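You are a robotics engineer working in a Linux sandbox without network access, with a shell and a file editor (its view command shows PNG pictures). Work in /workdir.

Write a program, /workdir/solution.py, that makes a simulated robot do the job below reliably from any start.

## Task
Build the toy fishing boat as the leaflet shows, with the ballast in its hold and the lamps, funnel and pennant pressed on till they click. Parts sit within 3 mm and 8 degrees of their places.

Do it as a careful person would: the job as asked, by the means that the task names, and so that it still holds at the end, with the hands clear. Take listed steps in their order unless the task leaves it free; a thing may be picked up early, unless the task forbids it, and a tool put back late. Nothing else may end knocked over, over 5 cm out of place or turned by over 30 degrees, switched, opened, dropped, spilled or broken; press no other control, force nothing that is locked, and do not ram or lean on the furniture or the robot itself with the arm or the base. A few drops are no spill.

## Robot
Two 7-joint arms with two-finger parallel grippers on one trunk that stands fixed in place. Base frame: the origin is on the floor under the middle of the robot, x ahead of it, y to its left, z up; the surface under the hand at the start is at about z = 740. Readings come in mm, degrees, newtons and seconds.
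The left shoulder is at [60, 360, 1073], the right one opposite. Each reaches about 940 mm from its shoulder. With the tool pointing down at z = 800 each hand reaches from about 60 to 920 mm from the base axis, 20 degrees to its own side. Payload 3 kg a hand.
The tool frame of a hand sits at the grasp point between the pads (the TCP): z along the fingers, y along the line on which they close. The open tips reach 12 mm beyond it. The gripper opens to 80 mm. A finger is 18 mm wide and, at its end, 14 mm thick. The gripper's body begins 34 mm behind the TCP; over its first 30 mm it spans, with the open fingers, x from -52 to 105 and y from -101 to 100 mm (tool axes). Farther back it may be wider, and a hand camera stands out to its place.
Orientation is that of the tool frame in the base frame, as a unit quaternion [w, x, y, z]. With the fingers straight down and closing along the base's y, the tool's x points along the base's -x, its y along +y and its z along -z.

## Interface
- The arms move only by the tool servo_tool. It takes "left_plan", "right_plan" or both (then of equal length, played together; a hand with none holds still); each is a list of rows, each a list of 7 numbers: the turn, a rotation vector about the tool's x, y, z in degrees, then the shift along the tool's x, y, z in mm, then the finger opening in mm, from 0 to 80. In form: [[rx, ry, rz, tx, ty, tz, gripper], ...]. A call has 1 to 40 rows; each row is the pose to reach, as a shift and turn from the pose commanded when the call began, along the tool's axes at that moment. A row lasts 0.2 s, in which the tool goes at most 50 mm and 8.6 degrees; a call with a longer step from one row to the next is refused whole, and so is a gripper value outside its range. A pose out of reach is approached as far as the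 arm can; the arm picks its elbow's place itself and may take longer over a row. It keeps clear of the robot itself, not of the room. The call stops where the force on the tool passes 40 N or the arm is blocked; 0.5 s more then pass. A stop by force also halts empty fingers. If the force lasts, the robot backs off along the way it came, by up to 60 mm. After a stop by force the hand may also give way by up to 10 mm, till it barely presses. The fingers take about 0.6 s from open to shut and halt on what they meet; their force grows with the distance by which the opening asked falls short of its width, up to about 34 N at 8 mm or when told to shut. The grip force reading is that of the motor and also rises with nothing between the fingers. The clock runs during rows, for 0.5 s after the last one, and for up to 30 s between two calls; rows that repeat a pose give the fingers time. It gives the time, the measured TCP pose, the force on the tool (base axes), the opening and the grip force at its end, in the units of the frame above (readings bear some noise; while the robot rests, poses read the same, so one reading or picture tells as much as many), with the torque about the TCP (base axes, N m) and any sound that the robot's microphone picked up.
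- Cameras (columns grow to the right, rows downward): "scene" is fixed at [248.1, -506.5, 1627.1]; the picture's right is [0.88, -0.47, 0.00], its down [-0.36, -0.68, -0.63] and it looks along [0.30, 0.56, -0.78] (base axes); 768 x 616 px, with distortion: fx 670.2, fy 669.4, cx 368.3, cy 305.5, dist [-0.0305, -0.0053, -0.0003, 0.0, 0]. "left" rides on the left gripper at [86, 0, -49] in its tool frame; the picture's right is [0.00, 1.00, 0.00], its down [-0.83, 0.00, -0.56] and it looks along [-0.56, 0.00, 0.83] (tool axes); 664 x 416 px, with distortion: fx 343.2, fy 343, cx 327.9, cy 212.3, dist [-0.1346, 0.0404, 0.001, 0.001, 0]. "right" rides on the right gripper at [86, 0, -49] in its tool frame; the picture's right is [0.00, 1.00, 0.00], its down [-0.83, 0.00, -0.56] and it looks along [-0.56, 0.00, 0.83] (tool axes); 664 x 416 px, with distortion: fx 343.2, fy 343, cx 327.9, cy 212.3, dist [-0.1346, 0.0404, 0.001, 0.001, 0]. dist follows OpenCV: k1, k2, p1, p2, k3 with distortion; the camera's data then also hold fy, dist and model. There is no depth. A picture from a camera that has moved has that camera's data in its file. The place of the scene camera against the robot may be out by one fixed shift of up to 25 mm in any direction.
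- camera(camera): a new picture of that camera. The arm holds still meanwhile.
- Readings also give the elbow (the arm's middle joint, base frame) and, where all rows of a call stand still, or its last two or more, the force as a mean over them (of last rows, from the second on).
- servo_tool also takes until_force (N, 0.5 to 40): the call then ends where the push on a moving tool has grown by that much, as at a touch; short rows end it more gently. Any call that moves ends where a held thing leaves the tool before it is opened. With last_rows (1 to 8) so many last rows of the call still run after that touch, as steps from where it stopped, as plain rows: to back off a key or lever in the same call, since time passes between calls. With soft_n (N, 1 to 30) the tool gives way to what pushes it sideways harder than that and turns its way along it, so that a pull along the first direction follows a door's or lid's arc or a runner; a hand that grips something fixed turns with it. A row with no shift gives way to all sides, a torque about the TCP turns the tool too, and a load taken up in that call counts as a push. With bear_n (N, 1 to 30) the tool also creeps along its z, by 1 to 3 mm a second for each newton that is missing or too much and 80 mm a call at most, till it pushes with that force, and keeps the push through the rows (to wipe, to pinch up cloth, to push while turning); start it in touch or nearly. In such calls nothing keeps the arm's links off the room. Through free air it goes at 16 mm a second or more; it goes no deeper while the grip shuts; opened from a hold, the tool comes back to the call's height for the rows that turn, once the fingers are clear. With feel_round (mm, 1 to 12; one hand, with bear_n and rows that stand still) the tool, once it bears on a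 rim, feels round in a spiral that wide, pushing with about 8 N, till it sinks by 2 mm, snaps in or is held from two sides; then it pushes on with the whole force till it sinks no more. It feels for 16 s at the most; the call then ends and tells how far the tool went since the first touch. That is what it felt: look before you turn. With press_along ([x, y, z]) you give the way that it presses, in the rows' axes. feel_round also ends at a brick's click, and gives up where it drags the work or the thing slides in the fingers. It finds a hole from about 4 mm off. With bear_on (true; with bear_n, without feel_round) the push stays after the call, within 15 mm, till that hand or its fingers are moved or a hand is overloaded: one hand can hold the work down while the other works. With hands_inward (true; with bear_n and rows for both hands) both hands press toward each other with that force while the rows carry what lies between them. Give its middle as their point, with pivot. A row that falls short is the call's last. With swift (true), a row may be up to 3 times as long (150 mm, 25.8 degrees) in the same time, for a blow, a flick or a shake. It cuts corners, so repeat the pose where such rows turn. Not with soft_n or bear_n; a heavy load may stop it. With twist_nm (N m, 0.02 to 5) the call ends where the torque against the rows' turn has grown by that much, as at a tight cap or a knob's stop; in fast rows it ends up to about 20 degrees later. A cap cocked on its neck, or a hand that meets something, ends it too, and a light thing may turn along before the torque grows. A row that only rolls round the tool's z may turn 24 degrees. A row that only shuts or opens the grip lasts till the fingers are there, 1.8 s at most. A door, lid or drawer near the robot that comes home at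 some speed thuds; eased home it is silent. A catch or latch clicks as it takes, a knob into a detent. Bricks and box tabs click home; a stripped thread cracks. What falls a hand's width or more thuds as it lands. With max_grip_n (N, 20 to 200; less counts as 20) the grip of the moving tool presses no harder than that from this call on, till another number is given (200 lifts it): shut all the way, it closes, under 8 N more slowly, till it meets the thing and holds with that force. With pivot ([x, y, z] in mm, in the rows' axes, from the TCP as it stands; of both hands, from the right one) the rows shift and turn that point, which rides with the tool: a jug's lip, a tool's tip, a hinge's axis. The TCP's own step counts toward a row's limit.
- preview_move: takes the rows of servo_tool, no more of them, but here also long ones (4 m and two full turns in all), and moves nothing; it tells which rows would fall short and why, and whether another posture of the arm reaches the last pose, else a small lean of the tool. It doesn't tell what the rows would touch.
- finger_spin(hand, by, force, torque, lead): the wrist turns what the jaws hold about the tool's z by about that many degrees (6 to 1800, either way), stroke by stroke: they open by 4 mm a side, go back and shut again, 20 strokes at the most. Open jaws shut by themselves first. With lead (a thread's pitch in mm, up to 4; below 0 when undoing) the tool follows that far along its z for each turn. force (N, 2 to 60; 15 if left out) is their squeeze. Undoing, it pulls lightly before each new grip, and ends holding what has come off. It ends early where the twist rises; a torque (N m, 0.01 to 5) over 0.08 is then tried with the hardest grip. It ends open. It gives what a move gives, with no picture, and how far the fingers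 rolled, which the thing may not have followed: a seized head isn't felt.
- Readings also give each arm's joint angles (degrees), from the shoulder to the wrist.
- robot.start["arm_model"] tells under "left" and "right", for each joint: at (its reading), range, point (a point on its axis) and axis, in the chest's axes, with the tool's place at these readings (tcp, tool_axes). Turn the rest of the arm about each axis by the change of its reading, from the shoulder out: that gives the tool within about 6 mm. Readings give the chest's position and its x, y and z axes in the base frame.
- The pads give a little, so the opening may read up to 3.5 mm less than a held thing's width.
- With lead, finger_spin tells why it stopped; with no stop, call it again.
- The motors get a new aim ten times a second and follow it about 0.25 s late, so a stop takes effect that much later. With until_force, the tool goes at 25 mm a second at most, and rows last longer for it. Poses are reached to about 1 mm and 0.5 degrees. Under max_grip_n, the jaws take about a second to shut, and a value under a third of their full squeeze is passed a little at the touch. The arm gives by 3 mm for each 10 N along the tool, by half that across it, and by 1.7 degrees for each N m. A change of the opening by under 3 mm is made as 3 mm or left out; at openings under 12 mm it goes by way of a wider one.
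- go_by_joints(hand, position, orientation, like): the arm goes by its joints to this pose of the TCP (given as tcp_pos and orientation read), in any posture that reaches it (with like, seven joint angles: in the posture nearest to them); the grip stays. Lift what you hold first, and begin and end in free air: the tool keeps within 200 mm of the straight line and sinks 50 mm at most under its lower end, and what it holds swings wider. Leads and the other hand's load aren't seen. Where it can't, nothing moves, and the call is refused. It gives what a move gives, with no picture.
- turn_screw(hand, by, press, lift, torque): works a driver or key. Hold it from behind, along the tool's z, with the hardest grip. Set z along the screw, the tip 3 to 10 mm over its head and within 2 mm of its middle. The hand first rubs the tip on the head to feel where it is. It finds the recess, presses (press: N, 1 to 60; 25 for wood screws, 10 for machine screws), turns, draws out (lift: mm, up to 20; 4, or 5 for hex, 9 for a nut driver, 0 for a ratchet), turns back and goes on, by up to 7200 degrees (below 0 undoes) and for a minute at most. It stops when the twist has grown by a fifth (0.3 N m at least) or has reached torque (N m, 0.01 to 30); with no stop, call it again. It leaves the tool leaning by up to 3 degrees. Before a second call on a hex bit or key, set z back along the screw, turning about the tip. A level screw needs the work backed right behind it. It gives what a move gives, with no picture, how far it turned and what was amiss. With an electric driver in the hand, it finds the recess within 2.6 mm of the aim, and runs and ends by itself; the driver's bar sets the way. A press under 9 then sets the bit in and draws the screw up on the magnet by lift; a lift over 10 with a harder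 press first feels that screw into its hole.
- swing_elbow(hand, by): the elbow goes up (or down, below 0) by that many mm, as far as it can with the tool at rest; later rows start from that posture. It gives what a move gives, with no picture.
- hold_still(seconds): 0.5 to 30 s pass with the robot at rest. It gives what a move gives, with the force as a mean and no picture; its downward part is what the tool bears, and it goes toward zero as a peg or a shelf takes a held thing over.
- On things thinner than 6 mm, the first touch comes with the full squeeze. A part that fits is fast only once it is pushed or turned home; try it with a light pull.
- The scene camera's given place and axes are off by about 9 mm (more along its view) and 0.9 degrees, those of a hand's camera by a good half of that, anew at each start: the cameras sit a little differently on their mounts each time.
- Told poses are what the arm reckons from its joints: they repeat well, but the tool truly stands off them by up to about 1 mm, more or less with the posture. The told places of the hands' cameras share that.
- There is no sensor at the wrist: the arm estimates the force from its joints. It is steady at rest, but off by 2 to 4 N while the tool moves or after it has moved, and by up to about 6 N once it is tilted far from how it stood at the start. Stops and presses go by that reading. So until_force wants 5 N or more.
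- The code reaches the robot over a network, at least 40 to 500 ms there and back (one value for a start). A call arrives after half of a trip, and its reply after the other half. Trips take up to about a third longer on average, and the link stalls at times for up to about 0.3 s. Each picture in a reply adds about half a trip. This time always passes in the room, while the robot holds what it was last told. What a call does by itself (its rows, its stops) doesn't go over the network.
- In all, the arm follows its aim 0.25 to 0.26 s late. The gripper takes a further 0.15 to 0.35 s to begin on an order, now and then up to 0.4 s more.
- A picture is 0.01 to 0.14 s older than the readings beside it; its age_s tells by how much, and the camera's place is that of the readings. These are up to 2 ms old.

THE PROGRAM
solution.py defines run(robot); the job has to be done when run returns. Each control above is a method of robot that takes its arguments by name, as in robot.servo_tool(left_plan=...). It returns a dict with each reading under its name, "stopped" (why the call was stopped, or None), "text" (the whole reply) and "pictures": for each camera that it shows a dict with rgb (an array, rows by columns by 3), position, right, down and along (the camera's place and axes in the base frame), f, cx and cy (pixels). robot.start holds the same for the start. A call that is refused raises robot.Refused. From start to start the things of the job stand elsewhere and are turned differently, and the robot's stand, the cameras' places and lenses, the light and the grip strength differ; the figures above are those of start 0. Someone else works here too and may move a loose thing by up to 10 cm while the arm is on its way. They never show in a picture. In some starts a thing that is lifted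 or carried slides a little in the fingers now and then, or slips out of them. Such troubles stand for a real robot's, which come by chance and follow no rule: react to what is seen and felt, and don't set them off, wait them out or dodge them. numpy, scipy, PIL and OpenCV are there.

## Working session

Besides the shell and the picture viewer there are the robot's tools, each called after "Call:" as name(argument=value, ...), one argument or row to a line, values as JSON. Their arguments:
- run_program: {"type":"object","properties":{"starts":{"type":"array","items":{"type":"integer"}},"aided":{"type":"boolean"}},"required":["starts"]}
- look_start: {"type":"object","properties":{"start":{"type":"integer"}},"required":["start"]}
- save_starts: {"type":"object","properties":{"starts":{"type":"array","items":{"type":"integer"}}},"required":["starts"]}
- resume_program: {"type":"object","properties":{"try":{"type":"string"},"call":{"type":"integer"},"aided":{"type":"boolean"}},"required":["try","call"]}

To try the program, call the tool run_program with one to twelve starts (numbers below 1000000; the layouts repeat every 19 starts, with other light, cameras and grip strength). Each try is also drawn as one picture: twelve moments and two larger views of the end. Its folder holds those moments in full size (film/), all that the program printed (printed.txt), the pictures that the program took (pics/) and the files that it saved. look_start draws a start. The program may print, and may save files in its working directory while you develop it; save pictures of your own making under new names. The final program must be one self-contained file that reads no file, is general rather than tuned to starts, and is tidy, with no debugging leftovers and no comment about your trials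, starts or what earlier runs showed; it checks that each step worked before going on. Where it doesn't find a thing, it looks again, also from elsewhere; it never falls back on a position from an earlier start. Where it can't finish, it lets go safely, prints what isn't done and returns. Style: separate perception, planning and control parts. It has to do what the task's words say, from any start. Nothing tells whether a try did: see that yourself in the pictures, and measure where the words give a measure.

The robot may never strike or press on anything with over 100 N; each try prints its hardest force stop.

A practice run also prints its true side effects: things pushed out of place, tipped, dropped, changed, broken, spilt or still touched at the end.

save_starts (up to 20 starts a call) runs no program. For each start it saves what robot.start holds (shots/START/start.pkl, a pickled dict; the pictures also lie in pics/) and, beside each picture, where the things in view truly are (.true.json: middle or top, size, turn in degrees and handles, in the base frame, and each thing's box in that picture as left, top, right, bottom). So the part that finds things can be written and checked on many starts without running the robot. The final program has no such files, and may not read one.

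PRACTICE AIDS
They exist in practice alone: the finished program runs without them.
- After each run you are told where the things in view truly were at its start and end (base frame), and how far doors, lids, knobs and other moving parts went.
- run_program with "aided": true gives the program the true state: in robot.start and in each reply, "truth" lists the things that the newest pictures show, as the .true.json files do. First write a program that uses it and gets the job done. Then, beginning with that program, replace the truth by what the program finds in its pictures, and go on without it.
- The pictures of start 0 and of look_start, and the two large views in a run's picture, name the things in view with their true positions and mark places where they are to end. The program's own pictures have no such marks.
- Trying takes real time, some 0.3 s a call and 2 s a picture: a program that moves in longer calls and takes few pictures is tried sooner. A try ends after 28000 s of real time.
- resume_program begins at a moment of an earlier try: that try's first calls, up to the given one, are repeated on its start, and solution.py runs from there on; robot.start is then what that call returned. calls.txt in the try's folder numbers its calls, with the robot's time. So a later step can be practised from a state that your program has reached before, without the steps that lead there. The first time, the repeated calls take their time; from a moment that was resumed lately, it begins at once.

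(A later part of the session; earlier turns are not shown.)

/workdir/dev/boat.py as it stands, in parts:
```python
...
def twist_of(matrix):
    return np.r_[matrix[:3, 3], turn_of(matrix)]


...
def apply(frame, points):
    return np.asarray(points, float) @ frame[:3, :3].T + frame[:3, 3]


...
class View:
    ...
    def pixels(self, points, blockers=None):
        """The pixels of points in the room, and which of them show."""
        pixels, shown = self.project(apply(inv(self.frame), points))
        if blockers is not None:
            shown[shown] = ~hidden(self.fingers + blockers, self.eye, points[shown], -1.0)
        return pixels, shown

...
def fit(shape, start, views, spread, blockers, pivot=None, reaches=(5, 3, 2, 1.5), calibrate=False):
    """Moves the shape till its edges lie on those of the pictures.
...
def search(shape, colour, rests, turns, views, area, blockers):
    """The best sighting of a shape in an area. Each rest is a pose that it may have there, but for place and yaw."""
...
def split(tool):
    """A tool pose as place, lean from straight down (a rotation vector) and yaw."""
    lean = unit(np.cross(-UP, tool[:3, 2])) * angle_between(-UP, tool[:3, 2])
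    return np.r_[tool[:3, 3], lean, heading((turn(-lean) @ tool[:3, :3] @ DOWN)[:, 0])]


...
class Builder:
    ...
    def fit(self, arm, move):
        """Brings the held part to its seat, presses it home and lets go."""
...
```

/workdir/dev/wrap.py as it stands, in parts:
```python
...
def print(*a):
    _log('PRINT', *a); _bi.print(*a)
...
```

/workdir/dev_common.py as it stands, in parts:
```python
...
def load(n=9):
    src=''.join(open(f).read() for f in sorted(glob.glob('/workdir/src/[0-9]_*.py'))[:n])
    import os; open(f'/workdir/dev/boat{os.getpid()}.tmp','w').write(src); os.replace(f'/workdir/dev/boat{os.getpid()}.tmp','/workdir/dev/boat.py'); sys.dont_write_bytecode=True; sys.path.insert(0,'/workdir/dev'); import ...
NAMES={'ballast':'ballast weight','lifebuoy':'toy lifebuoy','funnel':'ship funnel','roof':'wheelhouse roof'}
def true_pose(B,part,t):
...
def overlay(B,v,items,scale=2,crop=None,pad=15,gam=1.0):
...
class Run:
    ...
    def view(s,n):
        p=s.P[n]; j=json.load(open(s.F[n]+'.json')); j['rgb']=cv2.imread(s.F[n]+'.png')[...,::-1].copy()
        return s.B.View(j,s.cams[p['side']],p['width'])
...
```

```bash
cd /workdir && cat sm.sh lg.sh ed.py dev_common.py dev/wrap.py; ls; ls runs 2>/dev/null | tail; cat t7.py
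```

```text
#!/bin/bash
# short summary of a run
f=$(ls -d /workdir/runs/$1*/log.txt | head -1)
grep -E "PRINT|REFUSED| insert | confirm |feel |next_move|swing|go_by|find_fallen|snap" $f | python3 -c "
import sys,re
o=''
for l in sys.stdin:
    w=l.split()
    if 'next_move' in l:
        m=re.search(r'== (.*) (left|right) cost ([\d.]+).*final (\w+)',l)
        o+='\n'+w[0]+' '+(m[1]+' '+m[2][0]+m[3]+(' ' if m[4]=='True' else ' move') if m else l[12:].strip())
    elif ' insert ' in l: o+=' in'+('+' if 'True' in l else '-')+re.sub(' +',' ',l[l.index('['):l.index(']')+1])
    elif ' confirm ' in l: o+=' '+('ok ' if 'True' in l else 'NOT ')+re.search(r'e\d\.\d+',l)[0]
    elif ' feel ' in l: o+=' FR'+('' if 'it sank' in l else '('+l.split(' el ')[1][4:70].strip()+')')+(' SNAP' if 'snap' in l else '')
    elif 'snap' in l: o+=' snap'+w[5]
    elif 'swing' in l and 'REF' not in l: o+=' sw'
    elif 'go_by' in l and 'REF' not in l: o+=' gj'
    else: o+='\n   '+re.sub(' +',' ',l.strip())[:150]
print(re.sub(r'\n\d+ ([\w ]+ [lr][\d.]+ move)',r' | \1',o))
"
#!/bin/bash
# lg.sh RUN [from] [to] [pattern to drop]
f=$(ls -d /workdir/runs/$1*/log.txt | head -1)
awk -v a=${2:-0} -v b=${3:-99999} '$1>=a && $1<=b' $f | grep -v -E "${4:-look [lr]|settle}" | sed -e 's/the force on the tool changed.*/FORCE/' -e 's/ ([0-9.]*s)$//' -e 's/  */ /g' | cut -c1-${W:-170}
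def sub(f,a,b,n=1):
    import glob
    f=glob.glob(f'/workdir/src/{f}_*.py')[0] if isinstance(f,int) else f
    s=open(f).read(); assert s.count(a)>=1,(f,a); assert n==0 or s.count(a)==n,(f,a,s.count(a)); open(f,'w').write(s.replace(a,b))
def between(f,a,b,new):
    import glob
    f=glob.glob(f'/workdir/src/{f}_*.py')[0] if isinstance(f,int) else f
    s=open(f).read(); assert s.count(a)==1,(f,a,s.count(a)); i=s.index(a); j=s.index(b,i+1) if b else len(s); open(f,'w').write(s[:i]+new+s[j:])
import os
os.environ['OMP_NUM_THREADS']=os.environ['OPENBLAS_NUM_THREADS']='1'
import sys,pickle,time,json
import numpy as np, cv2
np.set_printoptions(suppress=True,linewidth=220,precision=2)
import glob
def load(n=9):
    src=''.join(open(f).read() for f in sorted(glob.glob('/workdir/src/[0-9]_*.py'))[:n])
    import os; open(f'/workdir/dev/boat{os.getpid()}.tmp','w').write(src); os.replace(f'/workdir/dev/boat{os.getpid()}.tmp','/workdir/dev/boat.py'); sys.dont_write_bytecode=True; sys.path.insert(0,'/workdir/dev'); import boat; return boat
NAMES={'ballast':'ballast weight','lifebuoy':'toy lifebuoy','funnel':'ship funnel','roof':'wheelhouse roof'}
def true_pose(B,part,t):
    c=np.array(t['centre']); 
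    if t['tilt']<45: T=B.pose(c,B.rot('z',t['yaw']))
    elif part.name=='pennant':
        R=part.rests[1][:3,:3]; R=B.rot('z',t['yaw']-B.heading(R[:,0]))@R; T=B.pose(c,R)
    else:
        R=part.rests[1][:3,:3]; R=B.rot('z',t['yaw']-B.heading(R[:,2]))@R; T=B.pose(c,R)
    return T@B.pose(-part.shape.middle)

def views_of(B,S,start,cams=None):
    if cams is None:
        cal=pickle.load(open('/workdir/dev/cal.pkl','rb'))[start]
        cams={'left':B.Camera(cal[1]),'right':B.Camera(cal[2])}
    return [B.View(s['pic'],cams[s['side']],s['o'][s['side']+'_width']) for s in S],cams
def overlay(B,v,items,scale=2,crop=None,pad=15,gam=1.0):
    U=[]
    for shape,T in items:
        e,_=shape.visible_edges(B.apply(np.linalg.inv(T),v.eye)); uv,ok=v.pixels(B.apply(T,e[:,:3]),[]); U.append(uv[ok])
    uv=np.concatenate(U)
    if crop is None and len(uv): crop=(int(max(0,uv[:,0].min()-pad)),int(max(0,uv[:,1].min()-pad)),int(min(664,uv[:,0].max()+pad)),int(min(416,uv[:,1].max()+pad)))
    if crop is None or crop=='all': crop=(0,0,664,416)
    im=(255*(v.rgb[crop[1]:crop[3],crop[0]:crop[2],::-1]/255)**gam).astype(np.uint8)
    im=cv2.resize(im,None,fx=scale,fy=scale,interpolation=cv2.INTER_CUBIC if scale>1 else cv2.INTER_AREA)
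    for p in (uv-crop[:2]+.5)*scale-.5: cv2.circle(im,(int(p[0]*16),int(p[1]*16)),12,(255,0,255),-1,cv2.LINE_AA,4)
    return im

class Run:
    def __init__(s,B,name):
        s.B=B; s.dir=glob.glob(f'/workdir/runs/{name}*')[0]; s.P={p['call']:p for p in pickle.load(open(s.dir+'/pics.pkl','rb'))}; s.K={p.name:p for p in B.kit()}
        s.cams={}; F=[f[:-4] for f in sorted(glob.glob(s.dir+'/pics/*.png'),key=lambda f:int(f.split('/')[-1].split('_')[0])) if '/000_' not in f]; s.F=dict(zip(s.P,F[-len(s.P):]))
        for p in s.P.values(): s.cams[p['side']]=B.Camera(p['error'],p['cast'])
    def view(s,n):
        p=s.P[n]; j=json.load(open(s.F[n]+'.json')); j['rgb']=cv2.imread(s.F[n]+'.png')[...,::-1].copy()
        return s.B.View(j,s.cams[p['side']],p['width'])
    def scene(s,n):
        B=s.B; p=s.P[n]; sc=B.Scene(); sc.fixed={k:p[m] for k,m in((B.HULL,'hull'),(B.BLOCK,'block'),(B.LEAFLET,'leaflet')) if p[m] is not None}
        sc.loose={s.K[k]:T for k,T in p['loose'].items()}; sc.fitted={s.K[k]:T for k,T in p['fitted'].items()}; return sc


# ---- development wrapper (not part of the final file) ----
import pickle as _pickle, time as _time, traceback as _tb, builtins as _bi
np.set_printoptions(suppress=True, linewidth=220, precision=2)
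_S = dict(clock=0, calls=0, truth={}, pics=[], t0=_time.time())
def _log(*a):
    with open('log.txt', 'a') as f: _bi.print(f"{_S['calls']:4d} {_S['clock']:6.1f}", *a, file=f)
def print(*a):
    _log('PRINT', *a); _bi.print(*a)
def _yt(T): return f"{T[:3,3].round(1)} y{heading(-T[:3,0]):.0f} t{np.degrees(np.arcsin(T[2,0])):.0f}"
_NAMES={'ballast':'ballast weight','lifebuoy':'toy lifebuoy','funnel':'ship funnel','roof':'wheelhouse roof'}
def _err(part, T):
    t = _S['truth'].get(_NAMES.get(part.name, part.name))
    if not t: return ''
    return f"ERR {apply(T, part.shape.middle) - t['centre']} tilt {t['tilt']}/{angle_between(T[:3,2],UP):.0f} yaw {t['yaw']}/{heading(T[:3,0]):.0f}"
class _Robot:
    def __init__(s, r): s.r = r; s.start = r.start; s.Refused = r.Refused
    def __getattr__(s, name):
        def call(**kw):
            try: o = getattr(s.r, name)(**kw)
            except s.r.Refused as e:
                _log('REFUSED', name, e); raise
            _S['calls'] += 1; _S['clock'] = o.get('clock', _S['clock'])
            if name == 'camera':
                _S['truth'] = {t['name']: t for t in o.get('truth') or []}
            else:
                side = kw.get('hand') or ('left' if 'left_plan' in kw else 'right')
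                extra = [l[:110] for l in o['text'].split('\n') if not l.startswith(('left_', 'right_', 'chest', 'clock')) and 'joints allow' not in l]
                _log('  ', name[:5], side[0], len(kw.get(side + '_plan', ())), kw.get('until_force', 'feel' if 'feel_round' in kw else ''), o[side + '_tcp_pos'], 'F', o[side + '_force'], 'w', o[side + '_width'], 'q', np.round(o[side + '_joint angles']).astype(int), 'el', int(o[side + '_elbow'][1]), *extra)
            return o
        return call
def _hook(owner, name, after):
    f = owner[name] if isinstance(owner, dict) else getattr(owner, name)
    def g(*a, **k):
        t = _time.time(); r = f(*a, **k); m = after(r, *a, **k)
        if m is not None: _log(name, m, f'({_time.time() - t:.1f}s)')
        return r
    owner.__setitem__(name, g) if isinstance(owner, dict) else setattr(owner, name, g)
_G = globals()
_hook(Planner, 'next_move', lambda m, s, p: f"== {p.name} " + (f"{m.side} cost {m.cost:.1f} w{m.grip.width} {_yt(m.pick)} > {_yt(m.put)} final {m.final}" if m else 'NONE'))
_hook(Planner, 'route', lambda r, s, side, a, q, b, *x, **k: f"{side} to {_yt(b)} " + (f"rows {len(r[0])} top {max(t[2,3] for t in r[0]):.0f} {'' if r[1] else 'AWKWARD'}" if r[0] else 'NONE'))
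_hook(Scene, 'recognise', lambda r, s, p, v: f"{p.name} {r} {s.loose[p][:3,3]} {_err(p, s.loose[p])}")
_hook(Scene, 'note_loose', lambda r, s, p, g, *a: f"{p.name} {r} e{g.edges:.2f} c{g.colours:.2f} {g.pose[:3,3]} up {g.pose[2,2]:.1f}")
_hook(Scene, 'find_fallen', lambda r, s, p, v, *a: f"{p.name} {r} " + (f"{s.loose[p][:3,3]} up {s.loose[p][2,:3]} {_err(p, s.loose[p])}" if r else ''))
_hook(Scene, 'calibrate', lambda r, s, v: f"{r} {s.hull[:3,3]} {heading(s.hull[:3,0]):.2f} " + str([c.error for c in dict.fromkeys(x.camera for x in v)]))
_hook(Scene, 'track_boat', lambda r, s, v: f"{r} {s.hull[:3,3]} {heading(s.hull[:3,0]):.2f} ")
_hook(Scene, 'track_mast', lambda r, s, v: f"{r} {twist_of(s.fitted[s.mast])} {_S.get('fit', '')[:5]} {_err(s.mast, s.hull @ s.fitted[s.mast])} " + ''.join(_err(p, s.hull @ T) for p, T in s.fitted.items() if p.name == 'pennant'))
_hook(Scene, 'confirm', lambda r, s, p, T, v: f"{p.name} {r} {_S.get('fit', '')} {_err(p, T)}")
_hook(_G, 'fit', lambda r, sh, T, *a, **k: _S.update(fit=f"e{r[1]:.2f} off {twist_of(inv(T) @ r[0])}"))
_hook(_G, 'find_in_hand', lambda r, p, h, v: f"{p.name} e{r.edges:.2f} c{r.colours:.2f} change {r.pose[:3,3] - h[:3,3]} {turn_of(r.pose @ inv(h))} {_err(p, v.tool @ r.pose)}")
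_hook(_G, 'settle', lambda r, sh, g, v, b, c=None, reach=5, lean=0: f"e{r.edges:.2f} c{r.colours:.2f}" if reach == 2 else None)
_hook(Builder, 'insert', lambda r, s, arm, move, off: f"{move.part.name} {r} {(arm.tool @ move.hold)[:3, 3] - move.goal[:3, 3]}")
def _looked(v, arm):
    b = _S.get('builder'); sc = b.scene
    _S['pics'].append(dict(call=_S['calls'], side=arm.side, width=arm.width, error=arm.camera.error.copy(), cast=arm.camera.cast, truth=_S['truth'],
        hull=sc.fixed.get(HULL), block=sc.fixed.get(BLOCK), leaflet=sc.fixed.get(LEAFLET), loose={p.name: T for p, T in sc.loose.items()}, fitted={p.name: T for p, T in sc.fitted.items()}))
    return arm.side[0]
_hook(Arm, 'look', _looked)
_hook(Builder, '__init__', lambda r, s, robot: _S.update(builder=s))
_run = run
def run(robot):
    try: _run(_Robot(robot))
    except Exception:
        print(_tb.format_exc()[-1500:])
    finally:
        _pickle.dump(_S['pics'], open('pics.pkl', 'wb')); print(f"calls {_S['calls']} pictures {len(_S['pics'])} clock {_S['clock']} real {_time.time() - _S['t0']:.0f}")
build.sh
data
dev
dev_common.py
ed.py
exp1.py
exp2.py
exp3.py
exp4.py
fit0.py
geo0.py
hull0.py
hull1.py
lg.sh
lib0.py
lib1.py
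mont.py
mos.py
parts0.py
pics
run_survey.py
runs
shots
sm.sh
solution.py
src
start0
t1.py
t10.py
t11.py
t12.py
t13.py
t14.py
t15.py
t16.py
t17.py
t18.py
t19.py
t2.py
t20.py
t3.py
t4.py
t5.py
t6.py
t7.py
t8.py
t9.py
v
021_start2
022_start2
023_start0
024_start0
025_start1
025_start3
025_start4
026_start2
026_start3
026_start4
from dev_common import *
B=load(); K=B.kit(); cal=pickle.load(open('dev/cal.pkl','rb')); P=pickle.load(open('dev/poses.pkl','rb'))
def yt(T):
    return f"y{B.heading(-T[:3,0]):.0f} t{np.degrees(np.arcsin(T[2,0])):.0f}"
for st in map(int,sys.argv[1:]):
    s0=pickle.load(open(f'shots/{st}/start.pkl','rb')); chest=B.pose(s0['chest position'],np.array(s0['chest axes']).T)
    kin={s:B.Kinematics(s0['arm_model'][s],chest) for s in B.SIDES}; t=P[st]['truth']
    sc=B.Scene(); sc.fixed[B.HULL]=cal[st][0]
    sc.fixed[B.LEAFLET]=B.pose(np.r_[t['leaflet']['centre'][:2],740],B.rot('z',t['leaflet']['yaw']+90))@B.pose((-96.5,0,0))
    sc.fixed[B.BLOCK]=B.pose(np.r_[t['mast block']['centre'][:2],740],B.rot('z',t['mast block']['yaw']))
    for p in K: sc.loose[p]=P[st][p.name]
    S=[s for s in pickle.load(open(f'data/s{st}.pkl','rb')) if s['tag']=='survey']; V,cams=views_of(B,S,st); sc.clutter=B.find_clutter(V,sc.blockers())
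    pl=B.Planner(kin,sc); print('start',st,len(sc.clutter))
    for p in K:
        out=[]; t0=time.time()
        for k in range(4):
            m=pl.next_move(p)
            if m is None: out.append('NONE '+str(sc.loose[p][:3,3].round())); break
            out.append(f"{m.side[0]} {m.cost:.1f} w{m.grip.width:.0f} [{yt(m.pick)} > {yt(m.put)}{'' if m.final else m.goal[:2,3].round()}]")
            if m.final: break
            sc.loose[p]=p.settled(m.goal)
        del sc.loose[p]; sc.fitted[p]=np.linalg.inv(sc.hull)@sc.seat(p)
        if len(out)>2 or 'NONE' in out[-1] or time.time()-t0>12 or float(out[0].split()[1])>14: print('  ',p.name[:9].ljust(9),' '.join(out),f'{time.time()-t0:.1f}s',flush=True)
```

```bash
cd /workdir && grep -n "funnel" runs/026_start4/log.txt | head -20 | cut -c1-200; n=$(grep "next_move == funnel" runs/026_start4/log.txt | head -1 | awk '{print $1}'); W=200 ./lg.sh 026_start4 $n $((n+16))
```

```text
61:  35   77.4 note_loose funnel True e0.78 c0.78 [483.57  12.46 751.92] up 0.0 (0.0s)
460: 247  644.0 next_move == funnel right cost 8.9 w24 [460.1  17.5 756.5] y168 t40 > [ 555.  -303.5  769.1] y90 t-34 final False (3.3s)
465: 249  652.2 recognise funnel True [484.14  13.4  751.9 ] ERR [ 1.55  1.33 -0.09] tilt 90/90 yaw 168.0/-8 (0.1s)
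469: 251  653.9 recognise funnel True [483.7   13.39 751.93] ERR [ 1.1   1.29 -0.05] tilt 90/90 yaw 168.0/-4 (0.1s)
491: 266  685.9 PRINT funnel: the right arm fell short
495: 268  690.8 PRINT funnel: the right arm fell short
499: 270  694.2 PRINT funnel: the right arm fell short
503: 272  697.2 PRINT funnel: the right arm fell short
507: 274  700.0 PRINT funnel: the right arm fell short
511: 276  703.1 PRINT funnel: the right arm fell short
515: 278  706.5 PRINT funnel: the right arm fell short
519: 280  710.0 PRINT funnel: the right arm fell short
523: 282  713.0 PRINT funnel: the right arm fell short
527: 284  716.4 PRINT Not done: funnel, wheelhouse, roof, roof lamp, mast, lookout tub, pennant
 247 644.0 confirm deck house True e1.00 off [-0.07 0.2 0.74 0.17 0.38 -0.04] ERR [1.04 0.52 0.1 ] tilt 0/0 yaw -90.0/-90
 247 644.0 route right to [394.1 31.6 836.9] y168 t40 rows 42 top 1180 
 247 644.0 route right to [ 555. -303.5 789.1] y90 t-34 rows 21 top 789 AWKWARD
 247 644.0 route right to [ 565.9 -281.6 866.7] y60 t12 rows 22 top 1180 
 247 644.0 route right to [611. 91.5 885.1] y60 t12 rows 20 top 905 
 247 644.0 next_move == funnel right cost 8.9 w24 [460.1 17.5 756.5] y168 t40 > [ 555. -303.5 769.1] y90 t-34 final False
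 247 644.0 route right to [394.1 31.6 836.9] y168 t40 rows 19 top 872 
 248 652.2 servo r 20 [393.4, 30.4, 837.1] F [3.0, -1.6, 0.2] w 38.5 q [ 66 19 -11 135 -76 34 -43] el -201
 249 652.2 recognise funnel True [484.14 13.4 751.9 ] ERR [ 1.55 1.33 -0.09] tilt 90/90 yaw 168.0/-8
 250 653.9 servo r 4 [437.8, 21.2, 783.3] F [1.1, -1.1, 0.8] w 38.5 q [ 63 30 -13 128 -84 29 -38] el -166
 251 653.9 recognise funnel True [483.7 13.39 751.93] ERR [ 1.1 1.29 -0.05] tilt 90/90 yaw 168.0/-4
 252 657.4 servo r 13 7.0 [459.9, 17.8, 756.9] F [1.9, -0.3, 0.4] w 38.5 q [ 61 35 -14 124 -87 27 -36] el -152
 253 658.8 servo r 2 [459.9, 17.9, 757.0] F [1.6, -0.2, 0.9] w 23.4 q [ 61 35 -14 124 -87 27 -36] el -152
 254 660.4 servo r 5 [460.1, 17.0, 777.0] F [1.6, -0.4, -0.1] w 23.4 q [ 61 32 -14 126 -85 28 -38] el -164
 254 660.4 route right to [ 555. -303.6 789. ] y90 t-34 rows 21 top 789 AWKWARD
 255 664.5 servo r 11 [502.5, -128.2, 789.6] F [2.3, -3.2, 0.6] w 23.4 q [ 16 29 3 125 -134 -3 20] el -291
 255 664.5 route right to [ 555. -303.6 789. ] y90 t-34 rows 12 top 789 AWKWARD
 256 667.2 servo r 7 [530.9, -224.6, 789.9] F [0.6, -3.0, 0.9] w 23.4 q [ -12 38 12 116 -134 -23 26] el -396
 257 668.4 swing r 0 [530.1, -224.3, 789.9] F [0.7, -2.9, 1.0] w 23.4 q [ -3 37 1 120 -119 -27 12] el -371 right hand out of reach, approached as far as the arm can: row 1
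 257 668.4 route right to [ 555. -303.6 789. ] y90 t-34 rows 6 top 789 AWKWARD
 258 670.5 servo r 7 [544.3, -273.5, 789.8] F [1.1, -2.1, 0.0] w 23.4 q [ -30 49 29 104 -164 -33 59] el -468 right hand out of reach, approached as far as the arm can: row 4 (row 4: joint 5, 6 at its 
 259 672.3 servo r 5 [543.8, -272.3, 803.9] F [1.6, -1.0, 0.1] w 23.4 q [ -30 47 29 105 -163 -33 59] el -466
 260 673.2 swing r 0 [543.7, -272.3, 803.9] F [1.4, -1.0, 0.1] w 23.4 q [ -30 47 29 105 -163 -33 58] el -466 right hand out of reach, approached as far as the arm can: row 1
 260 673.2 route right to [460.4 18.3 776.6] y168 t40 rows 19 top 803 AWKWARD
 261 676.5 servo r 10 [502.5, -127.4, 805.1] F [1.4, -1.3, 1.9] w 23.4 q [ 24 28 -4 124 -140 -7 29] el -275
 261 676.5 route right to [460.4 18.3 776.6] y168 t40 rows 10 top 805 AWKWARD
 262 679.1 servo r 6 [479.4, -47.3, 805.1] F [1.9, -0.3, -0.3] w 23.4 q [ 86 43 -53 121 -123 -12 22] el -115
 263 680.0 swing r 0 [479.5, -47.6, 805.1] F [2.0, -0.4, -0.4] w 23.4 q [ 86 43 -53 121 -123 -12 22] el -115 right hand out of reach, approached as far as the arm can: row 1
 263 680.0 route right to [460.4 18.3 776.6] y168 t40 rows 5 top 805 AWKWARD
```

```bash
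cd /workdir && grep -H "find_in_hand" runs/*/log.txt | sed -e 's/runs\///' -e 's/\/log.txt://' -e 's/find_in_hand//' -e 's/ ([0-9.]*s)$//' | python3 -c "
import sys,re
for l in sys.stdin:
    m=re.findall(r'\[([^\]]*)\]',l); v=[[float(x) for x in a.split()] for a in m]
    t=re.search(r'tilt (\d+)/(\d+)',l)
    if max(map(abs,v[0]))>1.5 or max(map(abs,v[1]))>2.5 or (t and abs(int(t[1])-int(t[2]))>2) or float(re.search(r' e(\d\.\d+)',l)[1])<0.6: print(re.sub(' +',' ',l.strip()))
"; cat t16.py t17.py
```

```text
015_start2 71 176.9 ballast e0.57 c0.35 change [ 0.2 0.04 -0.06] [ 0.05 0.09 -0.09] ERR [0.07 0. 0.48] tilt 0/1 yaw -90.0/90
015_start2 98 237.7 starboard lamp e0.58 c0.87 change [-0.5 0.01 -0.14] [-0.04 -0.57 -0.05] ERR [-0.81 -0.08 -0.33] tilt 1/0 yaw 95.0/90
015_start2 102 241.4 starboard lamp e0.51 c0.87 change [-0. -0.06 -0.01] [-0.01 -0.01 0. ] ERR [-1.75 -0.41 -0.61] tilt 1/0 yaw 95.0/90
015_start2 105 245.2 starboard lamp e0.48 c0.88 change [-0.07 -0.01 -0.03] [-0. -0.07 -0. ] ERR [-0.9 -0.59 -0.09] tilt 2/0 yaw 96.0/90
015_start2 147 338.4 port lamp e0.56 c0.71 change [ 1.59 -0.14 0.24] [0.03 2.36 0.01] ERR [0.13 2.12 1.25] tilt 1/2 yaw -16.0/-30
015_start2 149 340.2 port lamp e0.44 c0.70 change [ 0.01 0.01 -0.03] [-0.01 0.02 -0.01] ERR [0.42 1.75 0.99] tilt 3/0 yaw -16.0/-30
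016_start0 354 547.6 hatch cover e0.79 c0.84 change [ 1.55 -0.19 -1.9 ] [ 0.21 1.18 -0.18] ERR [ 0.28 0.52 -0.06] tilt 1/1 yaw 90.0/90
016_start0 644 1075.6 roof lamp e0.90 c0.54 change [ 2.68 0.31 -0.16] [-0.04 14.46 0.03] ERR [ 0.13 -0.75 0.01] tilt 1/15 yaw 31.0/31
016_start0 649 1080.1 roof lamp e0.85 c0.30 change [ 0.06 -0.07 0.09] [ 0. -0.35 0.01] ERR [ 1.09 -1.25 -0.04] tilt 15/1 yaw 32.0/30
016_start0 660 1090.6 roof lamp e0.84 c0.30 change [0.09 0.01 0.01] [ 0.02 -0.39 -0.02] ERR [ 1.29 -1.18 -0.31] tilt 14/0 yaw 32.0/30
016_start0 671 1101.1 roof lamp e0.72 c0.31 change [-0.14 0.03 -0.19] [-0.03 0.76 0.03] ERR [ 0.55 -1.25 -0.55] tilt 14/1 yaw 32.0/30
016_start0 681 1110.6 roof lamp e0.84 c0.30 change [ 0.34 -0.05 0.11] [0.01 0.07 0. ] ERR [ 0.82 -1.24 -0.47] tilt 14/0 yaw 32.0/30
016_start0 690 1119.1 roof lamp e0.82 c0.30 change [-0.07 0. 0.03] [ 0.01 -0.49 -0.01] ERR [ 1.46 -0.74 -0.04] tilt 14/0 yaw 32.0/30
016_start0 701 1129.6 roof lamp e0.86 c0.30 change [-0.12 0. 0.04] [ 0.01 -0.53 -0. ] ERR [ 1.32 -1.02 -0.12] tilt 14/1 yaw 32.0/30
016_start0 712 1140.3 roof lamp e0.86 c0.29 change [-0.09 -0.03 0.04] [ 0.02 -0.39 -0.01] ERR [ 1.59 -0.68 0.18] tilt 14/1 yaw 32.0/30
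016_start0 717 1145.2 roof lamp e0.85 c0.31 change [-0.1 0.03 0.06] [ 0.02 -0.37 -0.02] ERR [ 1.08 -0.8 -0.6 ] tilt 13/1 yaw 32.0/30
016_start0 725 1153.1 roof lamp e0.92 c0.31 change [-0.08 0.06 0.04] [ 0.03 -0.48 -0.02] ERR [ 1.41 -0.66 -0.32] tilt 13/1 yaw 32.0/30
016_start0 734 1161.9 roof lamp e0.86 c0.30 change [-0.08 -0.03 0.01] [ 0.02 -0.34 -0.01] ERR [ 1.07 -1.07 0.35] tilt 12/0 yaw 31.0/30
016_start0 745 1172.6 roof lamp e0.84 c0.31 change [-0.17 0.03 0.01] [ 0.02 -0.4 -0.01] ERR [ 0.19 -0.58 -0.37] tilt 12/0 yaw 31.0/30
016_start0 756 1183.3 roof lamp e0.88 c0.32 change [-0.06 -0.05 -0.02] [ 0.03 -0.25 -0.01] ERR [ 0.49 -0.81 -0.71] tilt 11/0 yaw 31.0/30
016_start2 128 240.4 starboard lamp e0.69 c0.88 change [-0.47 -0.03 -0.06] [ 0. -2.67 -0. ] ERR [-1.4 -0.7 -0.15] tilt 0/3 yaw 91.0/90
016_start2 183 344.2 port lamp e0.59 c0.70 change [ 1.77 -0.03 0.04] [-0.01 6.23 -0.02] ERR [0.77 0.67 0.23] tilt 0/6 yaw -40.0/-30
016_start2 187 347.7 port lamp e0.55 c0.70 change [ 0.04 -0.04 -0.04] [ 0. 0.11 -0.01] ERR [0.96 0.72 0.76] tilt 6/0 yaw -40.0/-30
016_start2 190 351.1 port lamp e0.51 c0.70 change [-0. 0. -0.01] [-0.01 -0.08 -0.01] ERR [1.13 1.51 0.25] tilt 6/0 yaw -40.0/-30
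016_start2 559 999.1 roof lamp e0.70 c0.68 change [-1.66 -0.06 -0.39] [-0. -1.06 0. ] ERR [-1.53 -1.03 -0.11] tilt 0/1 yaw -71.0/-75
016_start2 647 1108.8 mast e0.83 c0.81 change [ 2.32 -0.59 -0.2 ] [ 0.46 1.42 -0.05] ERR [ 0.85 -1.57 -0.43] tilt 2/1 yaw -172.0/-75
023_start0 314 725.8 roof lamp e0.79 c0.44 change [ 1.7 0.16 -1.07] [-0.06 2.59 0.01] ERR [ 0.2 -1.35 0.73] tilt 0/2 yaw -37.0/-45
023_start0 316 727.2 roof lamp e0.86 c0.35 change [ 2.54 0.17 -1.54] [-0.06 1.37 0.01] ERR [ 0.15 -2.58 1.03] tilt 2/1 yaw -37.0/-45
023_start0 336 768.3 mast e0.88 c0.82 change [ 2.78 0.17 -0.13] [ 0.03 1.94 -0.01] ERR [ 1.81 -1.33 -1.44] tilt 2/2 yaw -87.0/-45
023_start0 338 769.7 mast e0.87 c0.81 change [ 2.82 0.22 -0.12] [-0.02 1.98 -0.01] ERR [ 1.32 -1.2 -1.31] tilt 1/0 yaw -86.0/-45
023_start0 359 812.9 lookout tub e0.42 c0.53 change [-0.78 -0.13 8.76] [ 0.02 -1.72 -0. ] ERR [-0.46 0.99 -9.77] tilt 2/4 yaw 173.0/-60
023_start0 368 828.3 lookout tub e0.48 c0.46 change [-2.44 -0.47 6.47] [ 0.04 -11.53 -0.01] ERR [-0.54 1.88 -7.06] tilt 2/14 yaw 173.0/-61
025_start1 204 502.9 hatch cover e0.75 c0.81 change [ 0.85 0.07 -1.64] [-0.03 -0.69 0.68] ERR [-1.03 -0.09 -1.94] tilt 1/1 yaw 90.0/90
025_start1 206 504.5 hatch cover e0.79 c0.81 change [ 0.86 0.03 -1.72] [ 0.05 -0.7 0.74] ERR [-1.09 -0.83 -1.28] tilt 0/0 yaw 90.0/90
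025_start1 260 653.1 deck house e1.00 c0.87 change [-2.64 0.01 -1.37] [-0.04 -1.84 0.25] ERR [ 0.48 -2.64 -1.48] tilt 2/2 yaw -89.0/-90
025_start1 266 692.6 deck house e0.98 c0.89 change [-2.63 -0.04 -1.79] [-0.05 -2.07 0.28] ERR [ 0.39 -2.02 -0.97] tilt 2/2 yaw -91.0/-91
025_start1 307 846.5 deck house e0.97 c0.85 change [-1.88 0.14 -1.25] [ 0.04 -2.02 -0.06] ERR [ 1. -1.71 -1.78] tilt 3/2 yaw -88.0/-88
025_start1 313 881.8 deck house e0.95 c0.88 change [-2.14 0.29 -1.47] [ 0.06 -2.32 -0.51] ERR [ 1.01 -1.91 -1.5 ] tilt 3/3 yaw -90.0/-90
025_start1 344 1005.9 deck house e1.00 c0.88 change [-1.53 0.07 -0.08] [ 0.01 0.23 -0.05] ERR [ 0.86 -2.45 -1.04] tilt 0/0 yaw -90.0/-90
025_start1 468 1305.0 roof lamp e0.86 c0.38 change [ 3.13 -0.01 -0.3 ] [ 0.01 13.05 -0.02] ERR [ 1.08 -0.81 -0.1 ] tilt 0/13 yaw -77.0/-75
025_start1 470 1306.6 roof lamp e0.74 c0.08 change [ 2.77 -0.09 -0.14] [ 0.01 12.32 -0.02] ERR [ 0.51 -1.35 -0.57] tilt 13/1 yaw -78.0/-75
025_start1 502 1386.1 lookout tub e0.85 c0.12 change [-2.41 0.01 -0.89] [ 0.01 -0.53 0.05] ERR [-1.21 -0.82 -0.69] tilt 1/1 yaw 141.0/-60
025_start1 504 1387.7 lookout tub e0.82 c0.14 change [-2.42 0.02 -0.86] [ 0.01 -0.49 0.06] ERR [-0.77 -0.7 -0.74] tilt 1/1 yaw 141.0/-60
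025_start1 537 1464.7 pennant e0.74 c0.88 change [-0.08 0.47 -0.35] [ 0.04 -3.29 0.37] ERR [-0.28 -0.29 -2.32] tilt 0/3 yaw -94.0/-91
025_start1 539 1466.4 pennant e0.75 c0.89 change [-0.06 0.46 -0.32] [ 0.04 -3.21 0.32] ERR [-1.05 -0.57 -2.14] tilt 2/1 yaw -93.0/-90
025_start1 542 1471.0 pennant e0.77 c0.87 change [ 0.1 0.42 -0.44] [ 0.03 -3.44 0.3 ] ERR [-1.11 -1.26 -1.42] tilt 2/1 yaw -93.0/-90
025_start1 545 1475.3 pennant e0.76 c0.88 change [ 0.06 0.39 -0.39] [ 0.04 -3.46 0.3 ] ERR [-0.57 -1.32 -2.02] tilt 2/1 yaw -94.0/-90
025_start1 548 1479.5 pennant e0.78 c0.86 change [ 0.08 0.4 -0.44] [ 0.02 -3.64 0.2 ] ERR [-0.07 -1.41 -2.23] tilt 2/1 yaw -93.0/-90
025_start1 551 1483.7 pennant e0.73 c0.88 change [-0.09 0.42 -0.32] [ 0.03 -3.58 0.25] ERR [-0.52 -0.36 -1.95] tilt 3/1 yaw -94.0/-90
025_start1 554 1487.8 pennant e0.76 c0.87 change [-0.02 0.41 -0.38] [ 0.03 -3.67 0.22] ERR [-0.68 -0.59 -2.4 ] tilt 3/1 yaw -93.0/-90
025_start1 557 1492.0 pennant e0.78 c0.88 change [-0.19 0.45 -0.28] [ 0.03 -3.69 0.19] ERR [-0.7 -0.69 -2.51] tilt 2/1 yaw -94.0/-90
025_start1 560 1496.3 pennant e0.75 c0.88 change [-0.07 0.45 -0.38] [ 0.03 -3.82 0.17] ERR [-0.36 -0.45 -2.26] tilt 3/1 yaw -94.0/-90
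025_start1 563 1500.4 pennant e0.75 c0.87 change [-0.02 0.4 -0.39] [ 0.03 -3.75 0.25] ERR [-0.72 -0.54 -2.03] tilt 3/1 yaw -94.0/-90
025_start4 62 156.9 ballast e0.82 c0.28 change [-5.58 -0.08 -0.82] [ 0.04 0.65 -0.47] ERR [ 0.76 2.54 -1.92] tilt 1/1 yaw 90.0/90
025_start4 64 158.4 ballast e0.53 c0.23 change [-6.09 -0.04 3.6 ] [ 0.04 -8.54 -0.31] ERR [ 1.42 2.5 -6.19] tilt 2/9 yaw 90.0/90
025_start4 164 409.1 port lamp e0.68 c0.68 change [-1.05 0.01 -0.51] [-0.01 -0.19 -0.01] ERR [ 0.62 1.19 -0.83] tilt 93/0 yaw 73.0/-30
025_start4 166 410.7 port lamp e0.66 c0.68 change [-0.9 0.06 -0.29] [-0.01 -0.19 -0.01] ERR [ 0.64 1.52 -1.45] tilt 93/0 yaw 71.0/-30
025_start4 213 541.6 port lamp e0.91 c0.72 change [0.26 0.13 1.95] [-0. 3.64 -0.01] ERR [ 0.82 0.19 -1.89] tilt 0/3 yaw -58.0/-90
025_start4 215 543.2 port lamp e0.74 c0.74 change [1.53 0.11 0.42] [-0. 0.32 0. ] ERR [-0.63 1.37 -0.01] tilt 4/3 yaw -58.0/-90
026_start2 76 204.4 starboard lamp e0.82 c0.88 change [-0.66 -0.06 -0.29] [ 0. -7.16 0.01] ERR [ 0.27 -0.57 0.19] tilt 3/7 yaw 94.0/90
026_start2 78 205.9 starboard lamp e0.84 c0.84 change [ 0.3 -0.01 2. ] [-0. 2.96 -0.01] ERR [ 0.08 -0.27 -2.67] tilt 10/10 yaw 94.0/90
026_start2 122 322.8 port lamp e0.76 c0.71 change [1.51 0.03 0.02] [-0. 0. -0.02] ERR [-0.67 1.7 1.15] tilt 0/0 yaw -40.0/-15
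026_start2 329 819.5 roof lamp e0.82 c0.17 change [1.53 0.09 0.02] [-0. 0. -0.] ERR [-0.56 -1.28 -0.64] tilt 0/0 yaw 123.0/120
026_start3 97 291.1 starboard lamp e0.83 c0.91 change [ 2.27 -0.08 0.03] [ 0. 10.61 -0.04] ERR [-1.29 -0.06 -0.08] tilt 0/11 yaw 161.0/149
026_start3 99 293.1 starboard lamp e0.70 c0.83 change [ 1.84 -0.11 0.42] [ 0. 10.96 -0.02] ERR [-2.29 -0.57 -1.24] tilt 10/0 yaw 162.0/150
026_start3 127 368.3 starboard lamp e0.93 c0.84 change [ 1.39 -0.05 0.8 ] [ 0. 9.4 -0.01] ERR [-1.52 -0.18 -0.37] tilt 0/9 yaw -43.0/-165
026_start3 129 370.3 starboard lamp e0.86 c0.81 change [ 0.29 -0.1 1.64] [0. 7.25 0.02] ERR [-1.24 0.31 -0.85] tilt 9/2 yaw -42.0/-165
026_start3 172 485.0 port lamp e0.88 c0.83 change [-0.72 0.05 0.34] [-0. -3.32 0.03] ERR [-0.37 -0.27 -0.87] tilt 0/3 yaw -85.0/-75
026_start3 360 958.2 roof lamp e0.77 c0.20 change [2.58 0.01 0.15] [-0. 10.27 0.01] ERR [-0.73 -0.49 -0.39] tilt 0/10 yaw -75.0/-75
026_start3 362 960.3 roof lamp e0.68 c0.08 change [-1.15 -0.06 -0.52] [ 0. -7.97 0.05] ERR [-0.24 -0.99 -0.29] tilt 10/18 yaw -76.0/-76
026_start3 377 998.9 mast e0.95 c0.82 change [ 2.46 -0.01 -0.61] [0. 1.09 0.02] ERR [-0.42 -0.6 -1.69] tilt 2/1 yaw -124.0/-75
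026_start3 383 1023.0 mast e0.89 c0.85 change [ 2.43 0.17 -1.28] [-0.06 1.67 0.14] ERR [-0.6 -1.26 -1.84] tilt 2/2 yaw -116.0/-75
026_start3 387 1045.6 mast e0.70 c0.82 change [ 3.3 -0.33 -1.19] [ 0.05 2.27 -0.07] ERR [-0.61 -0.64 -2.13] tilt 1/1 yaw -116.0/-75
026_start3 462 1227.2 pennant e0.57 c0.81 change [-0.53 -0.04 -0. ] [ 0. -0.01 -0.79] ERR [-1.25 -0.18 -0.52] tilt 1/1 yaw -86.0/-89
026_start3 464 1229.4 pennant e0.56 c0.79 change [-0.18 -0.09 0. ] [ 0. -0.01 -0.48] ERR [-1.34 -0.51 -0.51] tilt 1/1 yaw -88.0/-91
026_start4 91 242.6 starboard lamp e0.95 c0.89 change [ 2.08 -0.01 1.2 ] [ 0. 16.18 -0. ] ERR [-0.52 1.6 -1.22] tilt 4/16 yaw 96.0/104
026_start4 93 244.3 starboard lamp e0.84 c0.85 change [2.31 0.01 0.33] [-0. 10.37 0. ] ERR [ 0.69 0.87 -0.22] tilt 12/6 yaw 96.0/105
026_start4 160 421.0 hatch cover e0.59 c0.84 change [ 0.57 -0. 0.01] [-0.02 0.01 3.8 ] ERR [0.8 1.29 0.92] tilt 0/0 yaw -96.0/-94
026_start4 162 422.6 hatch cover e0.68 c0.84 change [ 4.44 0.18 -1.26] [-0.16 7.09 2.12] ERR [-0.75 3.01 1.93] tilt 0/7 yaw -93.0/-89
from dev_common import *
import re,copy
B=load(); inv=np.linalg.inv; E={0:[],1:[]}
for name in sys.argv[1:]:
    R=Run(B,name); L=open(R.dir+'/log.txt').read(); nc=int(re.search(r'^\s*(\d+).* calibrate',L,re.M)[1]); calls=[c for c in R.P if c<=nc]
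    hand=[(int(m[1]),m[2]) for m in re.finditer(r'^\s*(\d+) +[\d.]+ find_in_hand (.*?) e\d',L,re.M)]
    seen=set(); hand=[h for h in hand if not (h[1] in seen or seen.add(h[1]))]
    for new in (0,1):
        if new:
            for c in R.cams.values(): c.error=np.zeros(6)
            sc=R.scene(nc); sc.calibrate([R.view(c) for c in calls]); print(name,[c.error for c in R.cams.values()])
        for c,n in hand:
            t=R.P[c]['truth']; p=R.K[n]; tt=t.get(NAMES.get(n,n))
            if not tt or tt['tilt']>2 or 'toy hull' not in t: continue
            v=R.view(c); T=true_pose(B,p,tt); s=B.find_in_hand(p,inv(v.tool)@T,v); s=B.find_in_hand(p,s.pose,v); e=B.apply(v.tool@s.pose,p.shape.middle)-tt['centre']
            v.fingers+=B.moved_solids(v.tool@s.pose,p.shape.solids); sc=R.scene(c); sc.track_boat([v]); sc.track_boat([v]); h=sc.hull[:3,3]-np.r_[t['toy hull']['centre'][:2],797]
            ax=B.rot('z',B.heading(v.tool[:3,0])); E[new].append((n,(e-h)@ax,e@ax))
for n in dict.fromkeys(e[0] for e in E[0]):
    print(n.ljust(15),*[str(np.array([e[1][0] for e in E[k] if e[0]==n]).round(1))+str(np.array([e[1][1] for e in E[k] if e[0]==n]).round(1)) for k in (0,1)])
for k in (0,1): A=np.array([e[1] for e in E[k]]); print(A.mean(0),A.std(0))
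from dev_common import *
B=load(); inv=np.linalg.inv; ims=[]
import re
for name in sys.argv[2:]:
  R=Run(B,name); L=open(R.dir+'/log.txt').read(); n=sys.argv[1]
  c=int(re.findall(r'(\d+) +[\d.]+ find_in_hand '+n,L)[1])
  t=R.P[c]['truth']; p=R.K[n]; tt=t[n]; v=R.view(c); T=true_pose(B,p,tt); s=B.find_in_hand(p,inv(v.tool)@T,v); print(tt,B.apply(v.tool@s.pose,p.shape.middle))
  sc=R.scene(c); v.fingers+=B.moved_solids(v.tool@s.pose,p.shape.solids); sc.track_mast([v]); v=R.view(c); mx=int(v.pixels(v.tool[None,:3,3])[0][0,0])
  ims.append(overlay(B,v,[(p.shape,v.tool@s.pose)]+[(q.shape,sc.hull@T) for q,T in sc.fitted.items() if q.on_mast or q.name=='mast'],scale=3.4,crop=(mx-100,180,mx+100,416)))
cv2.imwrite('v/a.png',np.hstack(ims))
```

```bash
cd /workdir && cat > t21.py <<'EOF'
from dev_common import *
B=load(); inv=np.linalg.inv; ims=[]
for a in sys.argv[1:]:
  name,c,n=a.split(':'); c=int(c); R=Run(B,name)
  t=R.P[c]['truth']; p=R.K[n]; tt=t[NAMES.get(n,n)]; v=R.view(c); T=true_pose(B,p,tt)
  T2,e=B.fit(p.shape,T,[v],(1,0.6,0.5,0.1,0.1,1),[],v.tool,(10,6,4,2.5,1.5)); print(n,e,B.twist_of(inv(v.tool)@T2@inv(T)@v.tool), B.apply(inv(v.tool)@T,p.shape.middle))
  mx,my=v.pixels(B.apply(T,p.shape.middle)[None])[0][0].astype(int); s=int(os.environ.get('S',48)); my=min(my,416-s)
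  crop=(mx-s,my-s,mx+s,my+s); k=192/s
  raw=cv2.resize((255*(v.rgb[crop[1]:crop[3],crop[0]:crop[2],::-1]/255)**0.7).astype(np.uint8),None,fx=k,fy=k,interpolation=cv2.INTER_CUBIC)
  ims.append(np.vstack([raw,overlay(B,v,[(p.shape,T2)],scale=k,crop=crop,gam=0.7)]))
cv2.imwrite('v/a.png',np.hstack(ims))
EOF
python3 t21.py "026_start3:97:starboard lamp" "026_start4:91:starboard lamp" "026_start2:122:port lamp" "026_start3:360:roof lamp"
```

```text
starboard lamp 0.7582417582417582 [-0.11 -0.27 -0.12  0.    0.   -0.02] [1.36 0.2  5.64]
starboard lamp 0.7205882352941176 [-0.38 -1.29 -0.04  0.01 -0.    0.13] [-1.43  1.4   6.99]
port lamp 0.5625 [ 0.31  0.27  0.15 -0.    0.   -0.03] [-1.97 -1.1   7.99]
roof lamp 0.8333333333333334 [ 0.86 -0.63  0.19  0.    0.    0.05] [-0.28  0.89  6.61]
```

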